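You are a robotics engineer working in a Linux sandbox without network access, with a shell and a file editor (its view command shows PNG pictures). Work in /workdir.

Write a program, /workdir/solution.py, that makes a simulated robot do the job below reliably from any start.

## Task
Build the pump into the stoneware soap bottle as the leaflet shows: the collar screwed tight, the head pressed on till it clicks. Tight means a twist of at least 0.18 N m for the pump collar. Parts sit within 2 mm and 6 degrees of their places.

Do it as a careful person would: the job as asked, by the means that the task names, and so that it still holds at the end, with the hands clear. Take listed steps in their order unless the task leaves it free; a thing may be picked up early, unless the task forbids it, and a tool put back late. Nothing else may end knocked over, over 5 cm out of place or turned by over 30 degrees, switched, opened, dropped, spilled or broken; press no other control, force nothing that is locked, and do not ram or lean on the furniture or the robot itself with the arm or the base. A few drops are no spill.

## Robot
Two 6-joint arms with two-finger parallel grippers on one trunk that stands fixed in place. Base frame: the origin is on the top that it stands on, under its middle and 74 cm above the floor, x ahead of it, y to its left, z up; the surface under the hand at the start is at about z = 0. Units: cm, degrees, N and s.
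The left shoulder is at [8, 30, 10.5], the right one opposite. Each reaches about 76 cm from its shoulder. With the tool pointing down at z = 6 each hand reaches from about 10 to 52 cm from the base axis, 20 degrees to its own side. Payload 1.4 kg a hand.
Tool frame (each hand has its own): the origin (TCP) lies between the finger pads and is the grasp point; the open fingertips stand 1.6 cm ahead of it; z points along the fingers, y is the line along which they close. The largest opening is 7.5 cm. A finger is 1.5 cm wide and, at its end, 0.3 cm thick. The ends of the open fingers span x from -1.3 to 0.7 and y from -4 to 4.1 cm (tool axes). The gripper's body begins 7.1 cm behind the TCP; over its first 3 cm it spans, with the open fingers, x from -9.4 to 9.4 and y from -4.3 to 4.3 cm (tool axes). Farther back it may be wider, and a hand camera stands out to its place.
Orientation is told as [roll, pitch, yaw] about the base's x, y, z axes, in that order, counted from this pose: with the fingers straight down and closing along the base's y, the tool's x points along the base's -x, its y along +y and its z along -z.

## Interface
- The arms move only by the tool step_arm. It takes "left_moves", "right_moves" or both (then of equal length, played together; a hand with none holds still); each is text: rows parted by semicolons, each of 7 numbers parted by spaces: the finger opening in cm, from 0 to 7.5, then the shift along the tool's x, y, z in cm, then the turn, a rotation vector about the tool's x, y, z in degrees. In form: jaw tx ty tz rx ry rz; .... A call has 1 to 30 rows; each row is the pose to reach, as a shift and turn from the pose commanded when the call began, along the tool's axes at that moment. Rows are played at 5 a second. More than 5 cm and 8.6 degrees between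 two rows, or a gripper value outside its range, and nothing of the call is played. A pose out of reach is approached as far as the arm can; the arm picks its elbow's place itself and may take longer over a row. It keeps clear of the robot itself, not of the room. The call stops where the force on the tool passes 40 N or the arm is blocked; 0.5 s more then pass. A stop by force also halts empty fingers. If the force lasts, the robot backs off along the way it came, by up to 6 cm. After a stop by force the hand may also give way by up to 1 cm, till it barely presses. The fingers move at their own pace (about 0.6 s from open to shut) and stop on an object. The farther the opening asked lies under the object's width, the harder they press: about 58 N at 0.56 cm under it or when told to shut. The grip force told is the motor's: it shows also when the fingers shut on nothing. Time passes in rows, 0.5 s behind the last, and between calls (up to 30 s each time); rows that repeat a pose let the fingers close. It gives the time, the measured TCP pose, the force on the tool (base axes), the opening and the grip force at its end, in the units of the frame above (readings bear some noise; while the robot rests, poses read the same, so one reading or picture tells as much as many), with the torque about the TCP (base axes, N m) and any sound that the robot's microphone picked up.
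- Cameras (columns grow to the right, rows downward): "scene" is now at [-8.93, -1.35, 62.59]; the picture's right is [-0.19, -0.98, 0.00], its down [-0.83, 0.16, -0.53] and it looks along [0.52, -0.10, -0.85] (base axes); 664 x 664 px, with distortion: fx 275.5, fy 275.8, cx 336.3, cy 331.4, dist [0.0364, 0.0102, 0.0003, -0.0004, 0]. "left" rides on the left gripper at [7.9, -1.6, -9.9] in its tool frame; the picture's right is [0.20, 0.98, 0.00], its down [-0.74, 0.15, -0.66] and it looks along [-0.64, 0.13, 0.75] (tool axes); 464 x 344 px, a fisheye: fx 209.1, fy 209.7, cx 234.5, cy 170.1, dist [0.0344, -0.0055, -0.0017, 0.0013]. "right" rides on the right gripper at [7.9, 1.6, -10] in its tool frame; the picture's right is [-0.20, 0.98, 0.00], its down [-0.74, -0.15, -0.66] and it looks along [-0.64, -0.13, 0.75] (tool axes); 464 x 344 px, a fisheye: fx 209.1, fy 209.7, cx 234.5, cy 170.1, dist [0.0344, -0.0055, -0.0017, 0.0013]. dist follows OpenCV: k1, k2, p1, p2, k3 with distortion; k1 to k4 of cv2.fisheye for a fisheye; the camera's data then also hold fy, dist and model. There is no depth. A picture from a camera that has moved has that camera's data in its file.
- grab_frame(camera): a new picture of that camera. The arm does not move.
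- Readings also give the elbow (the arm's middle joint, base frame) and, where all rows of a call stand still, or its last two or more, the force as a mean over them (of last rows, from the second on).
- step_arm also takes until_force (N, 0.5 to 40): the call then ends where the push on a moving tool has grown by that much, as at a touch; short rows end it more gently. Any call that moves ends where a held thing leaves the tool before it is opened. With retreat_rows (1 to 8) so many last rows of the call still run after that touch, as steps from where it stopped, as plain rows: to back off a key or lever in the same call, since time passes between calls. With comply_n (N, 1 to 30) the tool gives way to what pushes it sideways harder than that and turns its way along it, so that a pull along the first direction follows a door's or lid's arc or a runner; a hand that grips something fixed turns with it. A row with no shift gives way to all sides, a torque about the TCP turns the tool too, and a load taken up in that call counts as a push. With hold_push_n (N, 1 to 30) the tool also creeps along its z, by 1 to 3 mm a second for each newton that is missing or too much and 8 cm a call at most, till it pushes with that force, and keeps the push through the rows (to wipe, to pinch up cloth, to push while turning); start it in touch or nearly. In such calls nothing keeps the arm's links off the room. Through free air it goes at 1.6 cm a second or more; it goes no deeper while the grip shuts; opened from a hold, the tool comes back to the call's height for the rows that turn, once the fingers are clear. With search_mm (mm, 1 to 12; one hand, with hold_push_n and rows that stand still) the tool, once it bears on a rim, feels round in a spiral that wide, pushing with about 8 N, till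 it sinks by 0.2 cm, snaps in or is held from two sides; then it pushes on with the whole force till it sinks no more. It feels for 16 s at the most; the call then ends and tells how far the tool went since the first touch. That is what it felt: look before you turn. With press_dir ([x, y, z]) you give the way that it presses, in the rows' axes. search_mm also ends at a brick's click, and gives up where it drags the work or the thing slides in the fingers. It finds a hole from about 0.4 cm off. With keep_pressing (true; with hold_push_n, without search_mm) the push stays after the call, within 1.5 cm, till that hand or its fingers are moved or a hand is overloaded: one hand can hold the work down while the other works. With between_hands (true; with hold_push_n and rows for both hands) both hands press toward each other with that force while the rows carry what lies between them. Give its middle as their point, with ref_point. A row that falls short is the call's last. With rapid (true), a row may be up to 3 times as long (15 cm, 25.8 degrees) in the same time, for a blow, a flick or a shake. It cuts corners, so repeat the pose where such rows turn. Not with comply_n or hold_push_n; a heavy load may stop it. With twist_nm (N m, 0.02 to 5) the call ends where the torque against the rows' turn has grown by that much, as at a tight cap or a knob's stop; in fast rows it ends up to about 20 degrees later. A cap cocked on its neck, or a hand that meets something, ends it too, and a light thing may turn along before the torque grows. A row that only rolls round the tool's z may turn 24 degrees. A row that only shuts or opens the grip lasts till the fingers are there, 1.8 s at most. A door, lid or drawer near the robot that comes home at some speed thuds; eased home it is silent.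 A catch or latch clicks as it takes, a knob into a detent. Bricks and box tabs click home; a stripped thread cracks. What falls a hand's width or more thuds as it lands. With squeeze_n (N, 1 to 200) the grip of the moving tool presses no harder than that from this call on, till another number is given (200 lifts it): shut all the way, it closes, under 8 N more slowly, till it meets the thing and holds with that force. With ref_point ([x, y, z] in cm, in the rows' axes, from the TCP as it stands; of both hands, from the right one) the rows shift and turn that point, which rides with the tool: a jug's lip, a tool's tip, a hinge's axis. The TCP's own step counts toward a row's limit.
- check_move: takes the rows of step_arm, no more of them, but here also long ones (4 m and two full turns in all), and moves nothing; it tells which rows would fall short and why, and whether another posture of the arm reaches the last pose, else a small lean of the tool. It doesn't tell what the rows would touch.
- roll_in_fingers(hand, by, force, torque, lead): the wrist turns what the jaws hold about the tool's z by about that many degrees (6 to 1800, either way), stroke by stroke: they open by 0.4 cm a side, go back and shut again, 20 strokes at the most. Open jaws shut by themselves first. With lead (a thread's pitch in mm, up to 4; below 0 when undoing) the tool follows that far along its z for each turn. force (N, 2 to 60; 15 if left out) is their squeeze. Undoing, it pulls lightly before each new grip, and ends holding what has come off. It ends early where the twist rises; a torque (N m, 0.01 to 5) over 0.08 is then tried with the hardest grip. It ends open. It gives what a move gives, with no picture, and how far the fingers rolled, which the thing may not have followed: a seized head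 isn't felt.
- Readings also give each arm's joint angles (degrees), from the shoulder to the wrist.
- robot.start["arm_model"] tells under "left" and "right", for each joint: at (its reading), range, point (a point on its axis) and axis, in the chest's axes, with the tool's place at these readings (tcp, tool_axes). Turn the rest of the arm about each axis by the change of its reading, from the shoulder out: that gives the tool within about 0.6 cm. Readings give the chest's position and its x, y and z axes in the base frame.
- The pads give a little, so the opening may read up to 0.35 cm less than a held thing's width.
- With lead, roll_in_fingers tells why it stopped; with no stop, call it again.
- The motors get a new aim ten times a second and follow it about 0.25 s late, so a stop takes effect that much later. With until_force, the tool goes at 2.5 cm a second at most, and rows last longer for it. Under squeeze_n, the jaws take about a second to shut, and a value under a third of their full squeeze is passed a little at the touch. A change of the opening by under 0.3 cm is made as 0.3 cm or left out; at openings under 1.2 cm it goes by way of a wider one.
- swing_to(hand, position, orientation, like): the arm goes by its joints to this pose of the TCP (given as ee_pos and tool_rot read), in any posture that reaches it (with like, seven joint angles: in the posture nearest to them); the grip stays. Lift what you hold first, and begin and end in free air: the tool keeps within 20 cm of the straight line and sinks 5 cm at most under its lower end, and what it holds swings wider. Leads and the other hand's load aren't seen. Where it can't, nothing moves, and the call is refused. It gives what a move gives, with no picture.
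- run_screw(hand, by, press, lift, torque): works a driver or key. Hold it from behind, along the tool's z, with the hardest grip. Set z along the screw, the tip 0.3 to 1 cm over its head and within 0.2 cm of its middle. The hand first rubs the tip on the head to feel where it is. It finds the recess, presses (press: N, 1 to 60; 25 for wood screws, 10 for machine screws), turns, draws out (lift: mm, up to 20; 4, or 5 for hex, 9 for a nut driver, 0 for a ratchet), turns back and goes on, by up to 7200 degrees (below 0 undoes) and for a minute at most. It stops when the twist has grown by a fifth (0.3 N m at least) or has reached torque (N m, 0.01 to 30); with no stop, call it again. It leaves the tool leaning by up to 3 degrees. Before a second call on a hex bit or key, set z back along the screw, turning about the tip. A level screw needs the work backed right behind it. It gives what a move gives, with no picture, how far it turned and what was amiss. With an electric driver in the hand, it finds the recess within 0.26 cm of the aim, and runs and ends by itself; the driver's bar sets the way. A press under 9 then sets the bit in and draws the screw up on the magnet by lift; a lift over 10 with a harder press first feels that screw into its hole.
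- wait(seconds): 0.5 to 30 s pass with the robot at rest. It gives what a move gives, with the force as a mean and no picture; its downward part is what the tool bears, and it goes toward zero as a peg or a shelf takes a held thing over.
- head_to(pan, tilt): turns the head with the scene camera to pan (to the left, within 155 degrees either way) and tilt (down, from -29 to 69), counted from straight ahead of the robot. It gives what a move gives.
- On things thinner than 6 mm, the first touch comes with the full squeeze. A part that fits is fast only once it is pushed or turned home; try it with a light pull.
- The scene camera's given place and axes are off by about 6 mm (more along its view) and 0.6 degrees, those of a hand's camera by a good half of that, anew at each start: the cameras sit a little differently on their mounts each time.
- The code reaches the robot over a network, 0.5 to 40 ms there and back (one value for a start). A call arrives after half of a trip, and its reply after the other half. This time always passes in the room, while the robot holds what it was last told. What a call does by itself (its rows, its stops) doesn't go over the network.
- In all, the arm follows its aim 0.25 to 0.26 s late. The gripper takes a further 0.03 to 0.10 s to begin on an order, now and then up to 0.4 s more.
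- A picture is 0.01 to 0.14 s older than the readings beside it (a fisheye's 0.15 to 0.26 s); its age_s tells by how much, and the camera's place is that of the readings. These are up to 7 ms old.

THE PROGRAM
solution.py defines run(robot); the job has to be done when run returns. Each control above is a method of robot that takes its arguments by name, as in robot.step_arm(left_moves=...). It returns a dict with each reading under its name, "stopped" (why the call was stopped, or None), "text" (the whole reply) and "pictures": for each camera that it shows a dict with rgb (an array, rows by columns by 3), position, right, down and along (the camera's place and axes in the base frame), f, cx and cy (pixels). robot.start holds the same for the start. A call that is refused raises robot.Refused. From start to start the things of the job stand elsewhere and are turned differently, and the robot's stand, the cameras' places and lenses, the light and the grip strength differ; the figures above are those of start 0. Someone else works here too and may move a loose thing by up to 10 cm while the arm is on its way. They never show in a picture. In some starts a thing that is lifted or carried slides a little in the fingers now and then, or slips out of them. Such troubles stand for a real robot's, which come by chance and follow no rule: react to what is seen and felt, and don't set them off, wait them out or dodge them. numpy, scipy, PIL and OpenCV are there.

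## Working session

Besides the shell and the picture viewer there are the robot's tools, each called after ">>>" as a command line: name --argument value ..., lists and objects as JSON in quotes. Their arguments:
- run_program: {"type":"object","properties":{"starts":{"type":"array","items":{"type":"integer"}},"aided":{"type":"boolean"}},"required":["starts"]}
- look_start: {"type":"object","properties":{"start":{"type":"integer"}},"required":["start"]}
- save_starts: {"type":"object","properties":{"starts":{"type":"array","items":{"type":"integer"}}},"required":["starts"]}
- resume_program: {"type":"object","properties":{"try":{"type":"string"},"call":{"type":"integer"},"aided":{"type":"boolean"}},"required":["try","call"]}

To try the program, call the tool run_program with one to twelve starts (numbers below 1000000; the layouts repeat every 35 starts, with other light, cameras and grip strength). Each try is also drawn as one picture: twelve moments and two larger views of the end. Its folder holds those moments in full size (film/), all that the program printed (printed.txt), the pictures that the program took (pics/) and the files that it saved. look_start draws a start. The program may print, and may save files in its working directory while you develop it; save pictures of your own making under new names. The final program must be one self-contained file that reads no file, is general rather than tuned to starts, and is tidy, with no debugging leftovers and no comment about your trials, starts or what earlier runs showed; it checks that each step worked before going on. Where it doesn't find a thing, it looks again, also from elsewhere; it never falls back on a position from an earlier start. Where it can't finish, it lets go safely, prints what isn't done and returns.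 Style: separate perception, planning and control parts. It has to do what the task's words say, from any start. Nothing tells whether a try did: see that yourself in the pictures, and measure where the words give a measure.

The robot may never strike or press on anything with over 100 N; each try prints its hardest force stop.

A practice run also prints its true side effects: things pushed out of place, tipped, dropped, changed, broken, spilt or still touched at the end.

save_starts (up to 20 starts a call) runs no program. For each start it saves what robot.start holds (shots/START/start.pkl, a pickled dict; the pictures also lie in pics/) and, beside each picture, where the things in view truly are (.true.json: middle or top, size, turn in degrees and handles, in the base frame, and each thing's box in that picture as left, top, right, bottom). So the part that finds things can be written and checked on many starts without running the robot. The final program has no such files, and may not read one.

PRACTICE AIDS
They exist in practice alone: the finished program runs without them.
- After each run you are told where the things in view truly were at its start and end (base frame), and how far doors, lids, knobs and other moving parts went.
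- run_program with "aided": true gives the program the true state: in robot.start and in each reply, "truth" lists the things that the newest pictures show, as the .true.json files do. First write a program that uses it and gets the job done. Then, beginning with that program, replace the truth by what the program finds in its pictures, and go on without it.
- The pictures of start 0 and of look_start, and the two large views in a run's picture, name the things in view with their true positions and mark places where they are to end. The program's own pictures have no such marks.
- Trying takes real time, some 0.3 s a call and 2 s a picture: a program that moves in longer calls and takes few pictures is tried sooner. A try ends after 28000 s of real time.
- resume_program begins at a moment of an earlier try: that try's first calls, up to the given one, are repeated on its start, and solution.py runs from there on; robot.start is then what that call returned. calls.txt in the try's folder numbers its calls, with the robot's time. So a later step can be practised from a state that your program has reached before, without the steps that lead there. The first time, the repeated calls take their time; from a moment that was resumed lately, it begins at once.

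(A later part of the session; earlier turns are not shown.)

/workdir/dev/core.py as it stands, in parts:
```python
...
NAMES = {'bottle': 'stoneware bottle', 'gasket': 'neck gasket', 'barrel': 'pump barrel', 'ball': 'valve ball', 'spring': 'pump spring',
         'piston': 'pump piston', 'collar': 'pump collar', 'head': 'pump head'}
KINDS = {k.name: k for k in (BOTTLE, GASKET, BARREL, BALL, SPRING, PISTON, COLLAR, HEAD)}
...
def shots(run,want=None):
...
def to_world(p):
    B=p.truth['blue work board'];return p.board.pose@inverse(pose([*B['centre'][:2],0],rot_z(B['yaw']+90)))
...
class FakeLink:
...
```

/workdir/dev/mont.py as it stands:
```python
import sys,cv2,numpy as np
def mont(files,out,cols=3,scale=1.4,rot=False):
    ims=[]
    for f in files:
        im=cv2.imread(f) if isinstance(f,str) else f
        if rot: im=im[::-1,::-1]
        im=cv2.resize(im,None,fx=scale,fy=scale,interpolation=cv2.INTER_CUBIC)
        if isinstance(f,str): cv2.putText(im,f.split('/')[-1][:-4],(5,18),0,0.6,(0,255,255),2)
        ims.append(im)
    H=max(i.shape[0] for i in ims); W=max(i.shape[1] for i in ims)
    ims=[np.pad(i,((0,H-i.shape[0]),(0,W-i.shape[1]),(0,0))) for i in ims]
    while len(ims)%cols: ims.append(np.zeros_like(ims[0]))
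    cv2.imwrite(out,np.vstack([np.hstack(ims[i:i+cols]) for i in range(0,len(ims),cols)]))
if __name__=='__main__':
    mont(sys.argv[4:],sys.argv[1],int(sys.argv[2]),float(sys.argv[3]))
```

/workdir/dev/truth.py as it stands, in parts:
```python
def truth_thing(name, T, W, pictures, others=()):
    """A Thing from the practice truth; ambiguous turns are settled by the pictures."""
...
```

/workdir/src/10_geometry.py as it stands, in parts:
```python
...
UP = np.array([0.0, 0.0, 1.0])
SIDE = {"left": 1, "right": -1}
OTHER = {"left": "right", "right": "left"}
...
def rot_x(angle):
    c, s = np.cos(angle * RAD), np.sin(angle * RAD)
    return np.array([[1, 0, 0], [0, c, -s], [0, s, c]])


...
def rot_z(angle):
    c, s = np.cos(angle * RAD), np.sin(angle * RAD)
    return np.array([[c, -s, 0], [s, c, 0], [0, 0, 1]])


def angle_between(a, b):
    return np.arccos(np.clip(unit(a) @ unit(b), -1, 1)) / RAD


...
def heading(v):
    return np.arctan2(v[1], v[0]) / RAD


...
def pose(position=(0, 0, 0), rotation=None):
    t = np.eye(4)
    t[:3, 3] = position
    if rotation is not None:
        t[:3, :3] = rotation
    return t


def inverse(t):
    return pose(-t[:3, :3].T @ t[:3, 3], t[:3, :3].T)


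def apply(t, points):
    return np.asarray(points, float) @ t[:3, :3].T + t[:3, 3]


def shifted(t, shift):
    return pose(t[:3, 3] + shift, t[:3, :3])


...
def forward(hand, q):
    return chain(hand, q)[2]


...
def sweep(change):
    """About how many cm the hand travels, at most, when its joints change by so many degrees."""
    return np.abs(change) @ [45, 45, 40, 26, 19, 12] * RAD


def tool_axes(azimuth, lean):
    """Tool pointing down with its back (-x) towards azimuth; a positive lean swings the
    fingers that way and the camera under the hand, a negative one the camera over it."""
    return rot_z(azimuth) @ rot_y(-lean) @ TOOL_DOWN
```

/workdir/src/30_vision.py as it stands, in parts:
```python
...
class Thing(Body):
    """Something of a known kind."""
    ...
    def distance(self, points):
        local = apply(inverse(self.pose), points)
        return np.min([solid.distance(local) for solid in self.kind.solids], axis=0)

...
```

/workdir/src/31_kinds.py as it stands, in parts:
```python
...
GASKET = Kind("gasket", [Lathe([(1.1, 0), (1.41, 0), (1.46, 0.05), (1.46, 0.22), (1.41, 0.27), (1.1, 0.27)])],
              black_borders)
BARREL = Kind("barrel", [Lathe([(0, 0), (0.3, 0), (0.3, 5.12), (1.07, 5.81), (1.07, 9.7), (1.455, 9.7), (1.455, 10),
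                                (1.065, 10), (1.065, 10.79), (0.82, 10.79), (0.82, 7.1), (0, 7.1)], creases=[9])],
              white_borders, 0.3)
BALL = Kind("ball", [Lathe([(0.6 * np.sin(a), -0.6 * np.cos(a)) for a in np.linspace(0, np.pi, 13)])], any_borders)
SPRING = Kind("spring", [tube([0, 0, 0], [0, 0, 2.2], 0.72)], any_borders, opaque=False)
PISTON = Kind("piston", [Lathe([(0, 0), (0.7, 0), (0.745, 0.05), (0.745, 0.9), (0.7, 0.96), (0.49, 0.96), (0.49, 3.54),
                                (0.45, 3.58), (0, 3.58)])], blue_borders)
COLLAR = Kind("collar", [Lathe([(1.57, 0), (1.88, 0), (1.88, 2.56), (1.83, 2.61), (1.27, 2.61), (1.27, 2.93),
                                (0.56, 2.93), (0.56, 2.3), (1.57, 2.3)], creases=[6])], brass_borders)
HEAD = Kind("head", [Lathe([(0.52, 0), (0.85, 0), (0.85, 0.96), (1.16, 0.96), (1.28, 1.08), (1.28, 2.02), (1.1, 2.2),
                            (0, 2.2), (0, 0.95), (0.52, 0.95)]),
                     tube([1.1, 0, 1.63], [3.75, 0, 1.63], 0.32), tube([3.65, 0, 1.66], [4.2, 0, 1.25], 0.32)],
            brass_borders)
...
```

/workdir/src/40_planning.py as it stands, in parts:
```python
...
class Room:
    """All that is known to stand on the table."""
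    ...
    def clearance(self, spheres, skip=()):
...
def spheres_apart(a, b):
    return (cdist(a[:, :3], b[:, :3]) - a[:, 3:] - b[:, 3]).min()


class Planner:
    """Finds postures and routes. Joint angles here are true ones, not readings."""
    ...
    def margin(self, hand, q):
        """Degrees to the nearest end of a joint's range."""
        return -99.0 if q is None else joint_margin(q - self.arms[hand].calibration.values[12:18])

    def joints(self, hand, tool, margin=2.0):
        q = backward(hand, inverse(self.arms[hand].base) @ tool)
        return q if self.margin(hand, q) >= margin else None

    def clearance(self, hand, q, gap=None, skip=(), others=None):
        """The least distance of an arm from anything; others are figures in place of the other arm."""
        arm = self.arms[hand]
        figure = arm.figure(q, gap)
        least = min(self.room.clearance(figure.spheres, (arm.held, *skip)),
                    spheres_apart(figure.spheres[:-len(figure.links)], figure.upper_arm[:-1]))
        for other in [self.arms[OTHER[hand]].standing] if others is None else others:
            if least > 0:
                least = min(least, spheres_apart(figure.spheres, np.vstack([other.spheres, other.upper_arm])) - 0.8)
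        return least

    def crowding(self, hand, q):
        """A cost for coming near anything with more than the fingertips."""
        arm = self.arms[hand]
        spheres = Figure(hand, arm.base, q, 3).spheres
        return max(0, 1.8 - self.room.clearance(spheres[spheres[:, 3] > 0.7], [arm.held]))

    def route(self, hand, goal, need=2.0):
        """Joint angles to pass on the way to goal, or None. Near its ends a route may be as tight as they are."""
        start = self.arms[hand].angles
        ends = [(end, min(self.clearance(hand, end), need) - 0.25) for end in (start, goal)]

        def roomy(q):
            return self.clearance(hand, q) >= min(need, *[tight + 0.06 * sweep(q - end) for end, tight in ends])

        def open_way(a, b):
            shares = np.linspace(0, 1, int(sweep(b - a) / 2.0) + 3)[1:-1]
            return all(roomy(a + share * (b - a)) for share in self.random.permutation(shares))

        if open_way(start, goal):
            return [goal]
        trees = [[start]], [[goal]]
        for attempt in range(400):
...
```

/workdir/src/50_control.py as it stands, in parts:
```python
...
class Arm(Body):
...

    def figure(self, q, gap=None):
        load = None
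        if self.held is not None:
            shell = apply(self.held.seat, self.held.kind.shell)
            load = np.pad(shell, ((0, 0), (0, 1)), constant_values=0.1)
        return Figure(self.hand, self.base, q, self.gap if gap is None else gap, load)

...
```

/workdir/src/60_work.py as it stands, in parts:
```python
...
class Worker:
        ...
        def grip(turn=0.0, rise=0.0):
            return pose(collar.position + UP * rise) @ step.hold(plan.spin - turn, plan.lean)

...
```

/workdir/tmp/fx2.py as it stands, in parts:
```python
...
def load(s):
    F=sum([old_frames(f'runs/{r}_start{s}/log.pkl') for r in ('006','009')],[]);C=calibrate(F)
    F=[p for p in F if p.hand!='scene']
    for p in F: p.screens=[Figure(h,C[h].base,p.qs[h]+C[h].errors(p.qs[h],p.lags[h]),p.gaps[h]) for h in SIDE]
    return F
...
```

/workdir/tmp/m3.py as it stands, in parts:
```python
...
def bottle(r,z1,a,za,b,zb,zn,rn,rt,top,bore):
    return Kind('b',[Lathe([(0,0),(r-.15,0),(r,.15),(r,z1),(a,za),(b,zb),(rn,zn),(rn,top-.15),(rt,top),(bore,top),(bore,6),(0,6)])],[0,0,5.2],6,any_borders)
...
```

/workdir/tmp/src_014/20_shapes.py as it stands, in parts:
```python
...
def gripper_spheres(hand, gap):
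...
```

```bash
cd /workdir; cat > tmp/m1.py <<'E'
import sys;sys.path.insert(0,'/workdir/dev')
from core import *
for r in sorted(glob.glob('runs/01[2-6]_*')):
    if not os.path.exists(r+'/shots.pkl'):continue
    S=pickle.load(open(r+'/shots.pkl','rb'));last={}
    for i,s in enumerate(S):
        for n in KINDS:
            t=s['truth'].get(NAMES[n])
            if not t or t.get('call',0)<s['call']-1:continue
            if n in last and np.linalg.norm(np.array(t['centre'])-last[n][0])>1.5 and s['tag']!=n and n not in s.get('built',['bottle'])[1:]:
                print(r,n,last[n][0],t['centre'],'between calls',last[n][1],s['call'],s['tag'],[forward(h,a['reading'])[:3,3].round(0) for h,a in s['arms'].items()],last[n][2])
            last[n]=np.array(t['centre']),s['call'],[forward(h,a['reading'])[:3,3].round(0) for h,a in s['arms'].items()]
E
python3 tmp/m1.py | cut -c1-330
```

```text
runs/014_start12 bottle [29.  -8.   6.4] [28.8, -15.2, 6.4] between calls 24 26 survey [array([26., 30., 20.]), array([ 36., -25.,  11.])] [array([26., 30., 20.]), array([19., -5., 15.])]
```

```bash
cd /workdir; cat > src/44_grasps.py <<'E'


# ======================================================================================
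# PLANNING 2: the steps of the leaflet, and how to take hold of each part for them
# ======================================================================================

PAD = np.array([0.05, 0, 1.0])  # the middle of a fingertip
PAD_CORNERS = np.array([[0.65, 0, 1.6], [-0.55, 0, 1.6]])


def backed(tool, distance):
    return tool @ pose([0, 0, -distance])


class Pinch:
    """A grip across a part at some height on it. The fingers come from its top (or from its
    bottom) and reach past that height by `overhang`."""

    def __init__(self, height, width, overhang, squeeze, from_below=False):
        self.point, self.width, self.overhang, self.squeeze = UP * height, width, overhang, squeeze
        self.frame = pose(self.point, rot_x(180 * from_below))

    def hold(self, spin, lean):
        """The tool's pose in the part's frame."""
        axes = tool_axes(spin, lean)
        down = -axes[2]
        pad = PAD + down * (((PAD_CORNERS - PAD) @ down).max() - self.overhang)
        return self.frame @ pose(-axes @ pad, axes)


class Step:
    """A part's way into the bottle. Heights are those of its origin over the bottle's foot.

    pinch: the grip for putting it in; spare: a grip that leaves room for that one. guide: the
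    thing that it is lined up with. gates: where it is lined up on the way down, as (height, point
    of the part to centre, tolerance). rim: where it meets a tight opening, if it has to pass one."""

    def __init__(self, kind, pinch, spare, guide, gates, rim, release, seat):
        self.kind, self.name, self.pinch, self.spare, self.guide = kind, kind.name, pinch, spare, guide
        self.gates, self.rim, self.release, self.seat = gates, rim, release, seat


HOVER = 0.5  # a part is lined up this far over a tight opening
STEPS = [
    Step(GASKET, Pinch(0.14, 2.92, 0.38, 3), Pinch(0.14, 2.92, 0.38, 3, True), "bottle",
         [(11.7, 0, 0.3), (10.76, 0, 0.08)], None, 10.76, 10.43),
    Step(BARREL, Pinch(9.85, 2.9, 0.55, 15), Pinch(7.2, 2.14, 0.8, 15, True), "bottle",
         [(12.3, 0, 0.4), (5.5, 5.5, 0.15), (3.8, 6.6, 0.15)], None, 2.2, 1.0),
    Step(BALL, Pinch(0, 1.2, 0.4, 6), Pinch(0, 1.2, 0.3, 6, True), "barrel",
         [(13.5, 0, 0.4), (12.5, 0, 0.2)], None, 12.5, 7.6),
    Step(SPRING, Pinch(1.7, 1.45, 0.55, 4), Pinch(0.45, 1.45, 0.5, 4, True), "barrel",
         [(13.2, 0, 0.35)], (11.79, 0, 0.07), 11.0, 8.3),
    Step(PISTON, Pinch(3.0, 0.98, 0.8, 10), Pinch(0.45, 1.49, 0.5, 10, True), "barrel",
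         [(13.2, 0, 0.35)], (11.79, 0, 0.06), 10.75, 10.45),
    Step(COLLAR, Pinch(1.6, 3.76, 0.85, 20), Pinch(0.6, 3.76, 0.6, 20, True), "piston",
         [(15.3, 0, 0.35), (13.0, 2.3, 0.3)], (11.75, 2.3, 0.06), 10.7, 10.14),
    Step(HEAD, Pinch(1.6, 2.56, 0.6, 20), Pinch(0.42, 1.7, 0.45, 20, True), "piston",
         [(15.4, 0, 0.3)], (14.0, 0, 0.06), 13.0, 13.0)]
COLLAR_TIGHT, THREAD_PITCH = 9.22, 0.3

Way = namedtuple("Way", "cost hand pinch hold opening rise")
Handover = namedtuple("Handover", "cost pinch hold place")
Strokes = namedtuple("Strokes", "cost hand lean spin angle")


class Grasps:
    """Chooses hand, direction and lean of a grip so that both ends of a carry are within reach."""

    SPINS, LEANS = np.arange(0, 360, 15), np.arange(-120, 121, 7.5)

    def __init__(self, planner):
        self.planner, self.room, self.arms = planner, planner.room, planner.arms

    def strain(self, hand, tools, gap, skip=(), need=0.35):
        """How awkward the worst of these poses is; infinite if one can't be taken."""
        postures = [self.planner.joints(hand, tool, 3) for tool in tools]
        if any(q is None for q in postures):
            return np.inf
        worst = 0
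        for q in postures:
            room = self.planner.clearance(hand, q, gap, skip, others=(), loaded=False)
            if room < need:
                return np.inf
            worst = max(worst, max(0, 12 - self.planner.margin(hand, q)) / 6 + max(0, -42 - q[2]) / 8
                        + 4 * max(0, need + 0.35 - room) + self.planner.crowding(hand, q))
        return worst

    @staticmethod
    def fits(hand, kind, pinch, hold):
        """Whether the fingers can shut on a part without meeting it anywhere else."""
        part = Thing(kind, inverse(hold))
        return all((part.distance(spheres[:, :3]) - spheres[:, 3]).min() > least for spheres, least in
                   ((gripper_spheres(hand, pinch.width), -0.06), (gripper_spheres(hand, pinch.width + 1.2), 0.25)))

    def taking(self, hand, thing, pinch, hold):
        """The way to take a part with this hold, or None."""
        tool = thing.pose @ hold
        if tool[2, 2] > -0.4 or self.planner.joints(hand, tool, 3) is None or not self.fits(hand, thing.kind, pinch, hold):
            return None
        top = apply(thing.pose, thing.kind.shell)[:, 2].max()
        rise = max(2.2, top - apply(tool, PAD_CORNERS)[:, 2].min() + 1.2)
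        askew = abs(tool[2, 1]) * 4 + angle_between(tool[:3, 2], -UP) / 90
        for spare, cost in ((1.3, 0), (0.8, 1.0)):
            opening = pinch.width + spare
            spheres = gripper_spheres(hand, opening)
            if (thing.distance(apply(shifted(tool, UP * 0.25 * rise), spheres[:, :3])) - spheres[:, 3]).min() < 0.1:
                continue
            strain = self.strain(hand, [shifted(tool, UP * rise * share) for share in (0, 0.4, 1)], opening, [thing])
            if strain < np.inf:
                return Way(strain + cost + askew, hand, pinch, hold, opening, rise)
        return None

    def fitting(self, hand, step, hold):
        """The least strain of bringing a part held thus into the bottle, and the part's turn for it."""
        foot = self.room.things["bottle"].position
        heights = step.release + 0.7, step.gates[0][0] + 1.5
        return min((self.strain(hand, [pose(foot + UP * z, rot_z(spin)) @ hold for z in heights],
                                step.pinch.width + 1, [self.room.things[step.name]]), spin)
                   for spin in self.SPINS - heading(-hold[:3, 1]) + 90)

    def _fittings(self, hand, step):
        return {lean: self.fitting(hand, step, step.pinch.hold(0, lean))[0] if abs(lean) <= 90 else np.inf
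                for lean in self.LEANS}

    def way(self, step, thing):
        """The best way to take a loose part: straight into the bottle if it can, else by a handover."""
        fittings = {hand: self._fittings(hand, step) for hand in SIDE}
        direct = []
        for hand, lean, spin in itertools.product(SIDE, self.LEANS, self.SPINS):
            way = fittings[hand][lean] < np.inf and self.taking(hand, thing, step.pinch, step.pinch.hold(spin, lean))
            if way:
                direct.append(way._replace(cost=way.cost + fittings[hand][lean]))
        best = min(direct, key=lambda way: way.cost, default=None)
        if best and best.cost < 5.5:
            return best
        spares = [self.taking(hand, thing, pinch, pinch.hold(spin, lean)) for hand, pinch, lean, spin
                  in itertools.product(SIDE, (step.spare, step.pinch), self.LEANS, self.SPINS)]
        spares = [way._replace(cost=way.cost + 3 + 2 * (way.pinch is step.pinch)) for way in spares if way]
        for way in sorted(spares, key=lambda way: way.cost)[:12]:
            if best and best.cost < way.cost:
                break
            plan = self.handover(step, way.hand, way.pinch, way.hold, fittings[OTHER[way.hand]])
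            if plan and (best is None or way.cost + plan.cost < best.cost):
                best = way._replace(cost=way.cost + plan.cost)
                if plan.cost < 2.5:
                    break
        return best

    def handover(self, step, giver, grip, hold, fittings=None):
        """How the other hand can take a part over in the air, with the other of its two pinches; or None."""
        taker, pinch = OTHER[giver], step.pinch if grip is step.spare else step.spare
        if pinch is step.spare:
            fittings = dict.fromkeys(self.LEANS, 0)
        fittings = fittings or self._fittings(taker, step)

        def gripper(hand, tool, gap):
            spheres = gripper_spheres(hand, gap)
            return np.column_stack([apply(tool, spheres[:, :3]), 1.25 * spheres[:, 3]])

        giving, options = np.vstack([gripper(giver, hold, grip.width + gap) for gap in (0, 0.8)]), []
        for lean, spin in itertools.product(self.LEANS, self.SPINS):
            new = pinch.hold(spin, lean)
            if fittings[lean] < np.inf and self.fits(taker, step.kind, pinch, new):
                apart = min(spheres_apart(giving, gripper(taker, new, pinch.width + gap)) for gap in (0, 1.2))
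                if apart > 0.15:
                    options.append((fittings[lean] + 6 * max(0, 0.55 - apart), new))
        options, best, random = sorted(options, key=lambda option: option[0])[:40], None, self.planner.random
        held = [self.room.things[step.name]]
        for _ in range(2500 if options else 0):
            axes = tool_axes(random.uniform(0, 360), random.uniform(0, 100)) @ rot_z(random.uniform(0, 360))
            tool = pose(random.uniform([20, -14, 10], [40, 14, 24]), axes)
            if self.planner.joints(giver, tool, 8) is None:
                continue
            place, giving = tool @ inverse(hold), None
            for cost, new in (options[i] for i in random.permutation(len(options))[:12]):
                cost += tool[2, 3] / 25
                if best and cost > best.cost or self.planner.joints(taker, place @ new, 8) is None:
                    continue
                giving = self.strain(giver, [tool, backed(tool, 4)], grip.width, held, 3) if giving is None else giving
                cost += giving + self.strain(taker, [place @ new, backed(place @ new, 4)], pinch.width + 1, held, 3)
                if cost < (best.cost if best else np.inf) and self._arms_apart({giver: tool, taker: place @ new}):
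                    best = Handover(cost, pinch, new, place)
            if best and best.cost < options[0][0] + 0.9:
                break
        return best

    def _arms_apart(self, tools):
        a, b = (self.arms[hand].figure(self.planner.joints(hand, tool)) for hand, tool in tools.items())
        return min(spheres_apart(a.links, b.spheres), spheres_apart(b.links, a.spheres)) > 2.5

    def _collar_grips(self, hand, step, lean):
        """For each direction from which a hand can grip the collar: the strain and the joint angles."""
        collar, table = self.room.things[step.name], {}
        for spin in self.SPINS:
            tool = pose(collar.position) @ step.pinch.hold(spin, lean)
            low = shifted(tool, UP * (COLLAR_TIGHT - apply(inverse(self.room.things["bottle"].pose), collar.position)[2]))
            strain = self.strain(hand, [low, backed(tool, 4)], step.pinch.width + 1.3, need=0.3)
            if strain < np.inf:
                table[spin] = strain, self.planner.joints(hand, tool, -5)
        return table

    def _strokes(self, hand, step, lean, longest):
        table = self._collar_grips(hand, step, lean)
        for spin, (worst, here) in table.items():
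            for angle in range(15, longest + 1, 15):
                strain, there = table.get((spin - angle) % 360, (np.inf, here + 99))
                if np.abs(there - here).max() > 40:
                    break
                worst, here = max(worst, strain), there
                yield Strokes(worst + 2 * longest / angle, hand, lean, spin, angle)

    def spinning(self, step):
        """The best way to run the collar down from above, in long strokes; or None."""
        plans = [plan for hand in SIDE for lean in self.LEANS[abs(self.LEANS) < 50]
                 for plan in self._strokes(hand, step, lean, 120)]
        return min(plans, key=lambda plan: plan.cost + abs(plan.lean) / 15, default=None)

    def tightening(self, step):
        """Short strokes for one hand, and the pose in which the other holds the bottle against them; or None."""
        foot, collar = self.room.things["bottle"].position, self.room.things[step.name].position
        best = np.inf, None
        for hand, holder in OTHER.items():
            holds = []
            for height, lean, spin in itertools.product((5.5, 7.0), np.arange(-85, 86, 10), self.SPINS):
                axes = tool_axes(spin, lean)
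                tool = pose(foot + UP * height - axes @ PAD, axes)
                strain = self.strain(holder, [tool, backed(tool, 5)], 7.5, need=0.45)
                if strain < np.inf:
                    spheres = self.arms[holder].figure(self.planner.joints(holder, tool), 7.0).spheres
                    holds.append((strain, tool, spheres[spheres[:, 3] > 0.3]))
            holds.sort(key=lambda hold: hold[0])
            plans = [plan for lean in np.arange(-80, 81, 10) for plan in self._strokes(hand, step, lean, 30)]
            for plan in sorted(plans):
                if not holds or plan.cost + holds[0][0] > best[0]:
                    break
                tools = [pose(collar) @ step.pinch.hold(plan.spin - turn, plan.lean) for turn in (0, plan.angle)]
                swept = np.vstack([self.arms[hand].figure(self.planner.joints(hand, tool, -5), 5).spheres
                                   for tool in (*tools, *[backed(tool, 4) for tool in tools])])
                for strain, tool, spheres in holds:
                    if plan.cost + strain > best[0]:
                        break
                    apart = spheres_apart(swept, spheres)
                    cost = plan.cost + strain + 2 * max(0, 2.2 - apart)
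                    if apart > 1.2 and cost < best[0]:
                        best = cost, (plan, tool)
        return best[1]
E
python3 - <<'E'
s=open('src/40_planning.py').read()
s=s.replace("def clearance(self, hand, q, gap=None, skip=(), others=None):","def clearance(self, hand, q, gap=None, skip=(), others=None, loaded=True):")
s=s.replace("""        figure = arm.figure(q, gap)
        least = min(self.room""","""        figure = arm.figure(q, gap, loaded)
        least = min(self.room""")
s=s.replace("""        ends = [(end, min(self.clearance(hand, end), need) - 0.25) for end in (start, goal)]

        def roomy(q):
            return self.clearance(hand, q) >= min(need, *[tight + 0.06 * sweep(q - end) for end, tight in ends])
""","""
        def lowest(q):
            spheres = self.arms[hand].figure(q).spheres
            return (spheres[:, 2] - spheres[:, 3]).min()

        ends = np.array([start, goal])
        tight = np.array([min(self.clearance(hand, end), need) - 0.25 for end in ends])
        low = np.array([lowest(end) - 0.5 for end in ends])

        def roomy(q):
            away = sweep(q - ends)
            return (lowest(q) >= min(3.2 * need, *(low + 0.12 * away))
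                    and self.clearance(hand, q) >= min(need, *(tight + 0.06 * away)))
""")
open('src/40_planning.py','w').write(s)
s=open('src/50_control.py').read()
s=s.replace("""    def figure(self, q, gap=None):
        load = None
        if self.held is not None:""","""    def figure(self, q, gap=None, loaded=True):
        load = None
        if loaded and self.held is not None:""")
open('src/50_control.py','w').write(s)
E
cat > tmp/g1.py <<'E'
import sys; sys.path.insert(0,'/workdir/dev')
from core import *
exec(open('/workdir/dev/truth.py').read())
for r in sys.argv[1:]:
    P=shots(r,lambda i,s:i<36);L=FakeLink(P[0]);room=Room(P[0].board);pl=Planner(room,L.arms);G=Grasps(pl)
    for n in KINDS: room.things[n]=truth_thing(n,(P[0].truth.get(NAMES[n]) or P[-1].truth[NAMES[n]]),to_world(P[0]),P)
    o=r
    for st in STEPS:
        t=time.time();th=room.things[st.name];w=G.way(st,th)
        o+=' | %s %s %.0fs'%(st.name[:3],w and '%s %.1f%s'%(w.hand[0],w.cost,' SPARE' if w.pinch is st.spare else ''),time.time()-t)
        if w and w.pinch is st.spare:
            h=G.handover(st,w.hand,w.pinch,w.hold);o+=' [%.1f at %s]'%(h.cost,h.place[:3,3].round(0)) if h else ' none'
        th.pose=pose(room.things['bottle'].position+UP*st.seat);room.built.append(st.name)
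        if st.name=='collar':
            t=time.time();a=G.spinning(st);th.pose=pose(room.things['bottle'].position+UP*9.25);b=G.tightening(st);o+=' spin %s %s tight %s %s %.0fs'%(a.hand[0],np.array(a[2:]),b and b[0].hand[0],b and np.array(b[0][2:]),time.time()-t)
    print(o)
E
python3 tmp/g1.py 013_start2 013_start3 013_start15 & python3 tmp/g1.py 013_start33 012_start0 014_start12 013_start21; wait
```

```text
013_start2 | gas l 0.3 2s | bar l 0.0 1s | bal l 0.3 1s | spr l 0.3 1s | pis l 0.3 1s | col l 5.2 SPARE 1s [0.7 at [30. -1. 16.]] spin l [22.5  0.  90. ] tight l [60  0 30] 2s | hea r 0.4 1s
013_start3 | gas r 0.2 2s | bar l 0.3 0s | bal r 0.2 2s | spr r 0.3 1s | pis r 0.3 1s | col r 0.4 1s spin r [ 15.  90. 120.] tight l [ 60 315  30] 2s | hea None 1s
013_start15 | gas l 0.2 2s | bar r 0.1 1s | bal l 0.3 1s | spr None 1s | pis l 0.3 1s | col l 0.2 1s spin l [ 30.  15. 120.] tight r [60 60 30] 2s | hea l 0.3 1s
013_start33 | gas l 0.3 2s | bar l 0.0 0s | bal l 0.3 1s | spr l 0.3 1s | pis l 0.5 1s | col r 0.3 1s spin l [22.5  0.  90. ] tight l [ 70 300  30] 3s | hea None 1s
012_start0 | gas l 0.3 1s | bar l 5.2 SPARE 1s [0.9 at [23. -1.  8.]] | bal l 0.3 1s | spr l 0.9 1s | pis l 0.3 1s | col r 0.4 1s spin l [22.5 15.  90. ] tight l [ 70 315  30] 3s | hea l 0.4 1s
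014_start12 | gas r 0.2 2s | bar None 1s | bal r 0.2 2s | spr r 0.3 1s | pis r 0.3 1s | col r 0.3 1s spin r [ 15. 105. 120.] tight l [ 50 300  30] 2s | hea r 0.4 1s
013_start21 | gas r 0.2 1s | bar r 3.0 0s | bal r 0.3 1s | spr r 0.3 1s | pis r 0.3 1s | col r 0.3 1s spin r [ 22.5  90.  105. ] tight l [ 60 300  30] 2s | hea r 0.4 1s
```

```bash
cd /workdir && ls && wc -l src/* dev/* && cat src/10_geometry.py src/20_shapes.py
```

```text
__pycache__
dev
pics
runs
shots
solution.py
src
start0
tmp
   175 src/10_geometry.py
   194 src/20_shapes.py
   251 src/30_vision.py
    93 src/31_kinds.py
   107 src/32_calibration.py
   129 src/34_eyes.py
   172 src/40_planning.py
    36 src/42_survey.py
   246 src/44_grasps.py
   226 src/50_control.py
   236 src/60_work.py
    32 dev/aided.py
     2 dev/build.sh
   102 dev/core.py
    22 dev/e2.py
    25 dev/e3.py
    18 dev/e4.py
    25 dev/e5.py
    23 dev/e6.py
    21 dev/e7.py
    28 dev/e8.py
    19 dev/e9.py
    75 dev/harness.py
    48 dev/kin.py
     3 dev/lg.sh
    49 dev/loc.py
    15 dev/mont.py
    45 dev/s1.py
    19 dev/s2.py
    35 dev/shape.py
    24 dev/truth.py
    53 dev/vis.py
    97 dev/xlib.py
  2645 total
import copy
import itertools
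from collections import namedtuple

import cv2
import numpy as np
from scipy.linalg import block_diag
from scipy.spatial import ConvexHull
from scipy.spatial.distance import cdist
from scipy.spatial.transform import Rotation

# ======================================================================================
# GEOMETRY: rigid poses (4 x 4 matrices) and the kinematics of the arms
# ======================================================================================

RAD = np.pi / 180
UP = np.array([0.0, 0.0, 1.0])
SIDE = {"left": 1, "right": -1}
OTHER = {"left": "right", "right": "left"}


def unit(v):
    v = np.asarray(v, float)
    return v / (np.linalg.norm(v, axis=-1, keepdims=True) + 1e-12)


def rot(vector):
    """Rotation matrix of a rotation vector in degrees."""
    return cv2.Rodrigues(np.asarray(vector, float) * RAD)[0]


def rotvec(matrix):
    """Rotation vector, in degrees, of a rotation matrix."""
    m = matrix
    v = np.array([m[2, 1] - m[1, 2], m[0, 2] - m[2, 0], m[1, 0] - m[0, 1]]) / 2
    sine, cosine = np.linalg.norm(v), (np.trace(m[:3, :3]) - 1) / 2
    if sine < 1e-6 and cosine < 0:
        return cv2.Rodrigues(np.ascontiguousarray(m[:3, :3]))[0].ravel() / RAD
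    return v * np.arctan2(sine, cosine) / max(sine, 1e-12) / RAD


def rot_x(angle):
    c, s = np.cos(angle * RAD), np.sin(angle * RAD)
    return np.array([[1, 0, 0], [0, c, -s], [0, s, c]])


def rot_y(angle):
    c, s = np.cos(angle * RAD), np.sin(angle * RAD)
    return np.array([[c, 0, s], [0, 1, 0], [-s, 0, c]])


def rot_z(angle):
    c, s = np.cos(angle * RAD), np.sin(angle * RAD)
    return np.array([[c, -s, 0], [s, c, 0], [0, 0, 1]])


def angle_between(a, b):
    return np.arccos(np.clip(unit(a) @ unit(b), -1, 1)) / RAD


def rot_between(a, b):
    """The smallest rotation that takes direction a to direction b."""
    axis = np.cross(a, b)
    if np.linalg.norm(axis) < 1e-9:
        axis = np.cross(a, [0.6, 0.8, 0.0] if abs(unit(a)[2]) > 0.5 else UP)
    return rot(unit(axis) * angle_between(a, b))


def heading(v):
    return np.arctan2(v[1], v[0]) / RAD


def wrap(angle):
    return (angle + 180) % 360 - 180


def pose(position=(0, 0, 0), rotation=None):
    t = np.eye(4)
    t[:3, 3] = position
    if rotation is not None:
        t[:3, :3] = rotation
    return t


def inverse(t):
    return pose(-t[:3, :3].T @ t[:3, 3], t[:3, :3].T)


def apply(t, points):
    return np.asarray(points, float) @ t[:3, :3].T + t[:3, 3]


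def shifted(t, shift):
    return pose(t[:3, 3] + shift, t[:3, :3])


def turned(t, rotation, about):
    return pose(about + rotation @ (t[:3, 3] - about), rotation @ t[:3, :3])


def moved(t, twist):
    """t shifted by twist[:3] and turned about its own origin by twist[3:], in base axes."""
    return pose(t[:3, 3] + twist[:3], rot(twist[3:]) @ t[:3, :3])


def difference(a, b):
    """The twist that moves pose b to pose a."""
    return np.r_[a[:3, 3] - b[:3, 3], rotvec(a[:3, :3] @ b[:3, :3].T)]


def twists_about(axes, points, origin):
    """Twists at origin (as columns) of turns by one degree about these lines."""
    return np.hstack([np.cross(axes, origin - points) * RAD, axes]).T


JOINT_LOW = np.array([-148.0, -88, -88, -88, -88, -118])
JOINT_HIGH = np.array([148.0, 118, 85, 88, 88, 118])
TOOL_DOWN = np.diag([-1.0, 1.0, -1.0])
FLANGE_TO_TOOL = np.array([[0.0, 0, 1], [0, 1, 0], [-1, 0, 0]])
UPPER_ARM, FOREARM, WRIST = 26.4, np.array([24.5, 0, 6.0]), 7.4
WRIST_TO_TCP = np.array([4.4, 0, 16.63])


def shoulder(hand):
    return np.array([6.0, 30.0 * SIDE[hand], 10.5])


def chain(hand, q):
    """Points on the joints' axes, those axes, and the tool's pose."""
    r0 = rot_z(q[0])
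    r1, r2, r3 = (r0 @ rot_y(a) for a in np.cumsum(q[1:4]))
    r4 = r3 @ rot_z(q[4])
    tool = r4 @ rot_x(q[5]) @ FLANGE_TO_TOOL
    points = shoulder(hand) + np.cumsum(
        [np.zeros(3), r0[:, 0] * 2, r1[:, 2] * UPPER_ARM, r2 @ FOREARM, r3[:, 0] * WRIST, np.zeros(3)], axis=0)
    axes = np.array([UP, r0[:, 1], r0[:, 1], r0[:, 1], r3[:, 2], r4[:, 0]])
    return points, axes, pose(points[5] + tool @ WRIST_TO_TCP, tool)


def forward(hand, q):
    return chain(hand, q)[2]


def backward(hand, t):
    """Joint angles of a tool pose (elbow up), or None beyond the arm's length."""
    wrist = t[:3, 3] - t[:3, :3] @ WRIST_TO_TCP - shoulder(hand)
    yaw = heading(wrist)
    m = rot_z(-yaw) @ t[:3, :3] @ FLANGE_TO_TOOL.T
    pitch = np.arctan2(-m[2, 0], m[0, 0])
    out = np.hypot(wrist[0], wrist[1]) - 2 - WRIST * np.cos(pitch)
    up = wrist[2] + WRIST * np.sin(pitch)
    fore = np.hypot(FOREARM[0], FOREARM[2])
    cosine = (out ** 2 + up ** 2 - UPPER_ARM ** 2 - fore ** 2) / (2 * UPPER_ARM * fore)
    if abs(cosine) > 1:
        return None
    bend = np.arccos(cosine)
    lift = np.arctan2(out, up) - np.arctan2(fore * np.sin(bend), UPPER_ARM + fore * cosine)
    elbow = bend - np.arctan2(FOREARM[0], FOREARM[2])
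    return np.array([yaw * RAD, lift, elbow, pitch - lift - elbow, np.arcsin(np.clip(m[1, 0], -1, 1)),
                     np.arctan2(-m[1, 2], m[1, 1])]) / RAD


def joint_margin(q):
    return -99.0 if q is None else min((q - JOINT_LOW).min(), (JOINT_HIGH - q).min())


def sweep(change):
    """About how many cm the hand travels, at most, when its joints change by so many degrees."""
    return np.abs(change) @ [45, 45, 40, 26, 19, 12] * RAD


def tool_axes(azimuth, lean):
    """Tool pointing down with its back (-x) towards azimuth; a positive lean swings the
    fingers that way and the camera under the hand, a negative one the camera over it."""
    return rot_z(azimuth) @ rot_y(-lean) @ TOOL_DOWN


# ======================================================================================
# MODELS: the shapes of the things and of the gripper
# ======================================================================================


class Lathe:
    """A solid of revolution about the z axis of `frame`. The profile lists (radius, height)
    corners, going out along the bottom, up the outside and back in along the top. The corners
    numbered in `creases` show as an edge even where both their faces are seen."""

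    CELL, BORDER = 0.02, 0.6

    def __init__(self, profile, frame=None, creases=()):
        self.frame, self.creases = np.eye(4) if frame is None else frame, creases
        self.corners = np.array(profile, float)
        along = unit(np.roll(self.corners, -1, 0) - self.corners)
        self.faces = np.stack([along[:, 1], -along[:, 0]], 1)
        self.low = np.array([0, self.corners[:, 1].min() - self.BORDER])
        self.high = self.corners.max(0) + self.BORDER
        width, height = ((self.high - self.low) / self.CELL).astype(int) + 2
        inside = np.zeros((height, width), np.uint8)
        cv2.fillPoly(inside, [np.round((self.corners - self.low) / self.CELL).astype(np.int32)], 1)
        self.table = self.CELL * (cv2.distanceTransform(1 - inside, cv2.DIST_L2, 5)
                                  - cv2.distanceTransform(inside, cv2.DIST_L2, 5) + inside)

    def distance(self, points):
        p = apply(inverse(self.frame), points)
        flat = np.stack([np.hypot(p[..., 0], p[..., 1]), p[..., 2]], -1)
        near = np.clip(flat, self.low, self.high)
        cell = np.round((near - self.low) / self.CELL).astype(int)
        return self.table[cell[..., 1], cell[..., 0]] + np.linalg.norm(flat - near, axis=-1)

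    def shell(self):
        """Points spread over the surface."""
        rings = [start + share * (end - start) for start, end in zip(self.corners, np.roll(self.corners, -1, 0))
                 for share in np.arange(0, 1, 1 / (1 + int(np.linalg.norm(end - start) / 1.2)))]
        points = np.vstack([[rot_z(turn)[:, 0] * r + UP * z for turn in np.arange(0, 360, 90 / (1 + int(r * 2)))]
                            for r, z in rings])
        return apply(self.frame, points[np.unique((points / 0.3).round(), axis=0, return_index=True)[1]])

    def outline(self, eye, step):
        """Points where the solid ends as seen from eye, and the outward normals there."""
        eye = apply(inverse(self.frame), eye)
        reach, towards = np.hypot(eye[0], eye[1]) + 1e-9, np.arctan2(eye[1], eye[0])
        rows = [np.zeros((0, 5))]
        for i, (r, z) in enumerate(self.corners):
            before, after = self.faces[i - 1], self.faces[i]
            if r > 0 and before[0] * after[1] > before[1] * after[0]:
                turn = np.linspace(-np.pi, np.pi, max(8, int(2 * np.pi * r / step)), endpoint=False)
                view = np.stack([reach * np.cos(turn) - r, np.full_like(turn, eye[2] - z)], 1)
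                a, b = view @ before, view @ after
                normal = unit(np.sign(a)[:, None] * (a[:, None] * after - b[:, None] * before))
                shown = (a * b < 0) | (np.minimum(a, b) > 0) & (i in self.creases)
                rows.append(np.column_stack([np.tile([r, z], (len(turn), 1)), normal, turn])[shown])
            end = self.corners[(i + 1) % len(self.corners)]
            if after[0] > 0.05:
                cosine = (after[0] * r + after[1] * (z - eye[2])) / (after[0] * reach)
                count = int(np.linalg.norm(end - [r, z]) / step + 0.5)
                if abs(cosine) < 1 and count:
                    line = [r, z] + (np.arange(count)[:, None] + 0.5) / count * (end - [r, z])
                    rows += [np.column_stack([line, np.tile([*after, side * np.arccos(cosine)], (count, 1))])
                             for side in (-1, 1)]
        r, z, out, up, turn = np.vstack(rows).T
        c, s = np.cos(turn + towards), np.sin(turn + towards)
        return (apply(self.frame, np.stack([r * c, r * s, z], 1)),
                np.stack([out * c, out * s, up], 1) @ self.frame[:3, :3].T)


class Hull:
    """The convex solid round some corners."""

    def __init__(self, corners):
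        self.corners = np.array(corners, float)
        hull = ConvexHull(self.corners)
        self.planes = np.unique(hull.equations.round(6), axis=0)
        self.edges = [(self.corners[np.delete(hull.simplices[i], k)], hull.equations[[i, j]])
                      for i, row in enumerate(hull.neighbors) for k, j in enumerate(row) if i < j]

    def distance(self, points):
        return (points @ self.planes[:, :3].T + self.planes[:, 3]).max(-1)

    def shell(self):
        return self.corners

    def hides(self, eye, points, swell):
        start = self.planes[:, :3] @ eye + self.planes[:, 3] - swell
        rate = (points - eye) @ self.planes[:, :3].T + 1e-9
        cut = -start / rate
        return np.where(rate < 0, cut, 0).max(-1) < np.where(rate > 0, cut, 1).min(-1)

    def outline(self, eye, step):
        points, normals = [np.zeros((0, 3))], [np.zeros((0, 3))]
        for (start, end), planes in self.edges:
            a, b = planes[:, :3] @ eye + planes[:, 3]
            if a * b < 0:
                count = max(1, int(np.linalg.norm(end - start) / step))
                points.append(start + (np.arange(count)[:, None] + 0.5) / count * (end - start))
                normals.append(np.tile(unit(abs(b) * planes[0, :3] + abs(a) * planes[1, :3]), (count, 1)))
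        return np.vstack(points), np.vstack(normals)


def loft(*sections):
    """The hull of rectangles, each given as (z, low x, high x, low y, high y)."""
    return Hull([(x, y, z) for z, x0, x1, y0, y1 in sections for x in (x0, x1) for y in (y0, y1)])


BOARD_HALF, BOARD_TOP, BOARD_BEVEL = np.array([14.0, 20.0]), 1.2, 0.3


class Slab:
    """The work board: x across its depth, y along its width, with rounded edges."""

    def distance(self, points):
        d = np.abs(points - UP * BOARD_TOP / 2) - [*BOARD_HALF, BOARD_TOP / 2] + BOARD_BEVEL
        return np.linalg.norm(np.maximum(d, 0), axis=-1) + np.minimum(d.max(-1), 0) - BOARD_BEVEL

    def shell(self):
        return np.array([[*-BOARD_HALF, 0], [*BOARD_HALF, BOARD_TOP]])

    def outline(self, eye, step):
        points, normals = [], []
        for axis, sign in ((0, 1), (0, -1), (1, 1), (1, -1)):
            out, along = np.eye(3)[axis] * sign, np.eye(3)[1 - axis]
            spine = out * (BOARD_HALF[axis] - BOARD_BEVEL) + UP * (BOARD_TOP - BOARD_BEVEL)
            if eye @ out > BOARD_HALF[axis]:
                spine[2] = BOARD_BEVEL - 0.08
            normal = unit(np.cross(along, eye - spine))
            normal *= np.sign(normal @ out)
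            run = np.arange(1 - BOARD_HALF[1 - axis], BOARD_HALF[1 - axis] - 0.9, max(step, 0.6))
            points.append(spine + BOARD_BEVEL * normal + run[:, None] * along)
            normals.append(np.tile(normal, (len(run), 1)))
        return np.vstack(points), np.vstack(normals)


def rod(start, end, radius, count):
    """Spheres (x, y, z, radius) along a line."""
    return np.column_stack([np.linspace(start, end, count), np.full(count, radius)])


def finger_spheres():
    rows = []
    for z, back in ((1.45, -0.7), (1.05, -1.1), (0.6, -1.55), (0.1, -2.0), (-0.5, -2.6), (-1.2, -3.3),
                    (-2.0, -4.1), (-2.9, -5.1), (-3.9, -7.0), (-5.2, -9.7)):
        r = np.interp(z, [-4.5, -1.0, 1.4], [1.05, 0.36, 0.15])
        rows.append(rod([back + r, r, z], [0.68 - r, r, z], r, int((0.68 - back) / max(0.45, 1.3 * r)) + 1))
    return np.vstack(rows)


FINGER_SPHERES = finger_spheres()
FINGER_TIP = [(1.38, -0.43, 0.65, 0, 0.29), (-1.0, -2.56, 0.65, 0.05, 0.69)]
FINGER_ROOT = [(-1.0, -2.56, 0.65, 0.05, 0.69), (-4.0, -5.25, 0.65, 0.26, 1.87)]
FINGER_HULLS = [loft(*FINGER_TIP), loft(*FINGER_ROOT, (-5.7, -9.5, 0.65, 0.3, 2.25))]
PALM_HULL = loft((-5.5, -9.7, 0.7, -4.6, 4.6), (-8.6, -9.7, 0.7, -4.6, 4.6))


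def gripper_spheres(hand, gap):
    finger = FINGER_SPHERES + [0, gap / 2, 0, 0]
    wide = max(4.4, gap / 2 + 2.3) - 1.5
    camera = [7.9, -1.6 * SIDE[hand], -10.7]
    return np.vstack([finger, finger * [1, -1, 1, 1], rod([-4.4, 0, -9.5], [-4.4, 0, -18], 3.1, 4),
                      *[rod([x, -wide, -6.9], [x, wide, -6.9], 1.9, 4) for x in (-8, -5.7, -3.4, -1.1)],
                      rod([0, 0, -11.6], camera, 0.8, 6), [[*camera, 1.7]]])


class Figure:
    """An arm as it stands at joint angles q, as spheres; `load` adds spheres in the tool's frame."""

    def __init__(self, hand, base, q, gap, load=None):
        points, axes, tool = chain(hand, q)
        points, axes = apply(base, points), axes @ base[:3, :3].T
        self.tool, self.gap = base @ tool, gap
        hand_part = gripper_spheres(hand, gap)
        if load is not None:
            hand_part = np.vstack([load, hand_part])
        hand_part[:, :3] = apply(self.tool, hand_part[:, :3])
        self.links = np.vstack([rod(points[4] + axes[4] * 3.5, points[4] + axes[4] * 6.5, 3.5, 2),
                                rod(points[2], points[3], 4.2, 7), rod(points[3], points[4], 3.6, 3)[1:]])
        self.spheres = np.vstack([hand_part, self.links])
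        self.upper_arm = rod(points[1], points[2], 5.0, 6)

    def hides(self, eye, points):
        local_eye, local = apply(inverse(self.tool), eye), apply(inverse(self.tool), points)
        hidden = PALM_HULL.hides(local_eye, local, 0.1)
        for flip in ([1, 1, 1], [1, -1, 1]):
            for hull in FINGER_HULLS:
                hidden |= hull.hides(local_eye * flip - [0, self.gap / 2, 0],
                                     local * flip - [0, self.gap / 2, 0], 0.06)
        bulky = np.vstack([self.spheres[self.spheres[:, 3] > 2], self.spheres[-12:-11], self.upper_arm])
        bulky = bulky[np.linalg.norm(bulky[:, :3] - eye, axis=1) > bulky[:, 3] + 0.5]
        ahead = unit(points - eye) @ (bulky[:, :3] - eye).T
        crossed = (((bulky[:, :3] - eye) ** 2).sum(1) - ahead ** 2 < bulky[:, 3] ** 2) & (ahead > 0)
        return hidden | (crossed & (ahead < np.linalg.norm(points - eye, axis=-1, keepdims=True))).any(-1)
```

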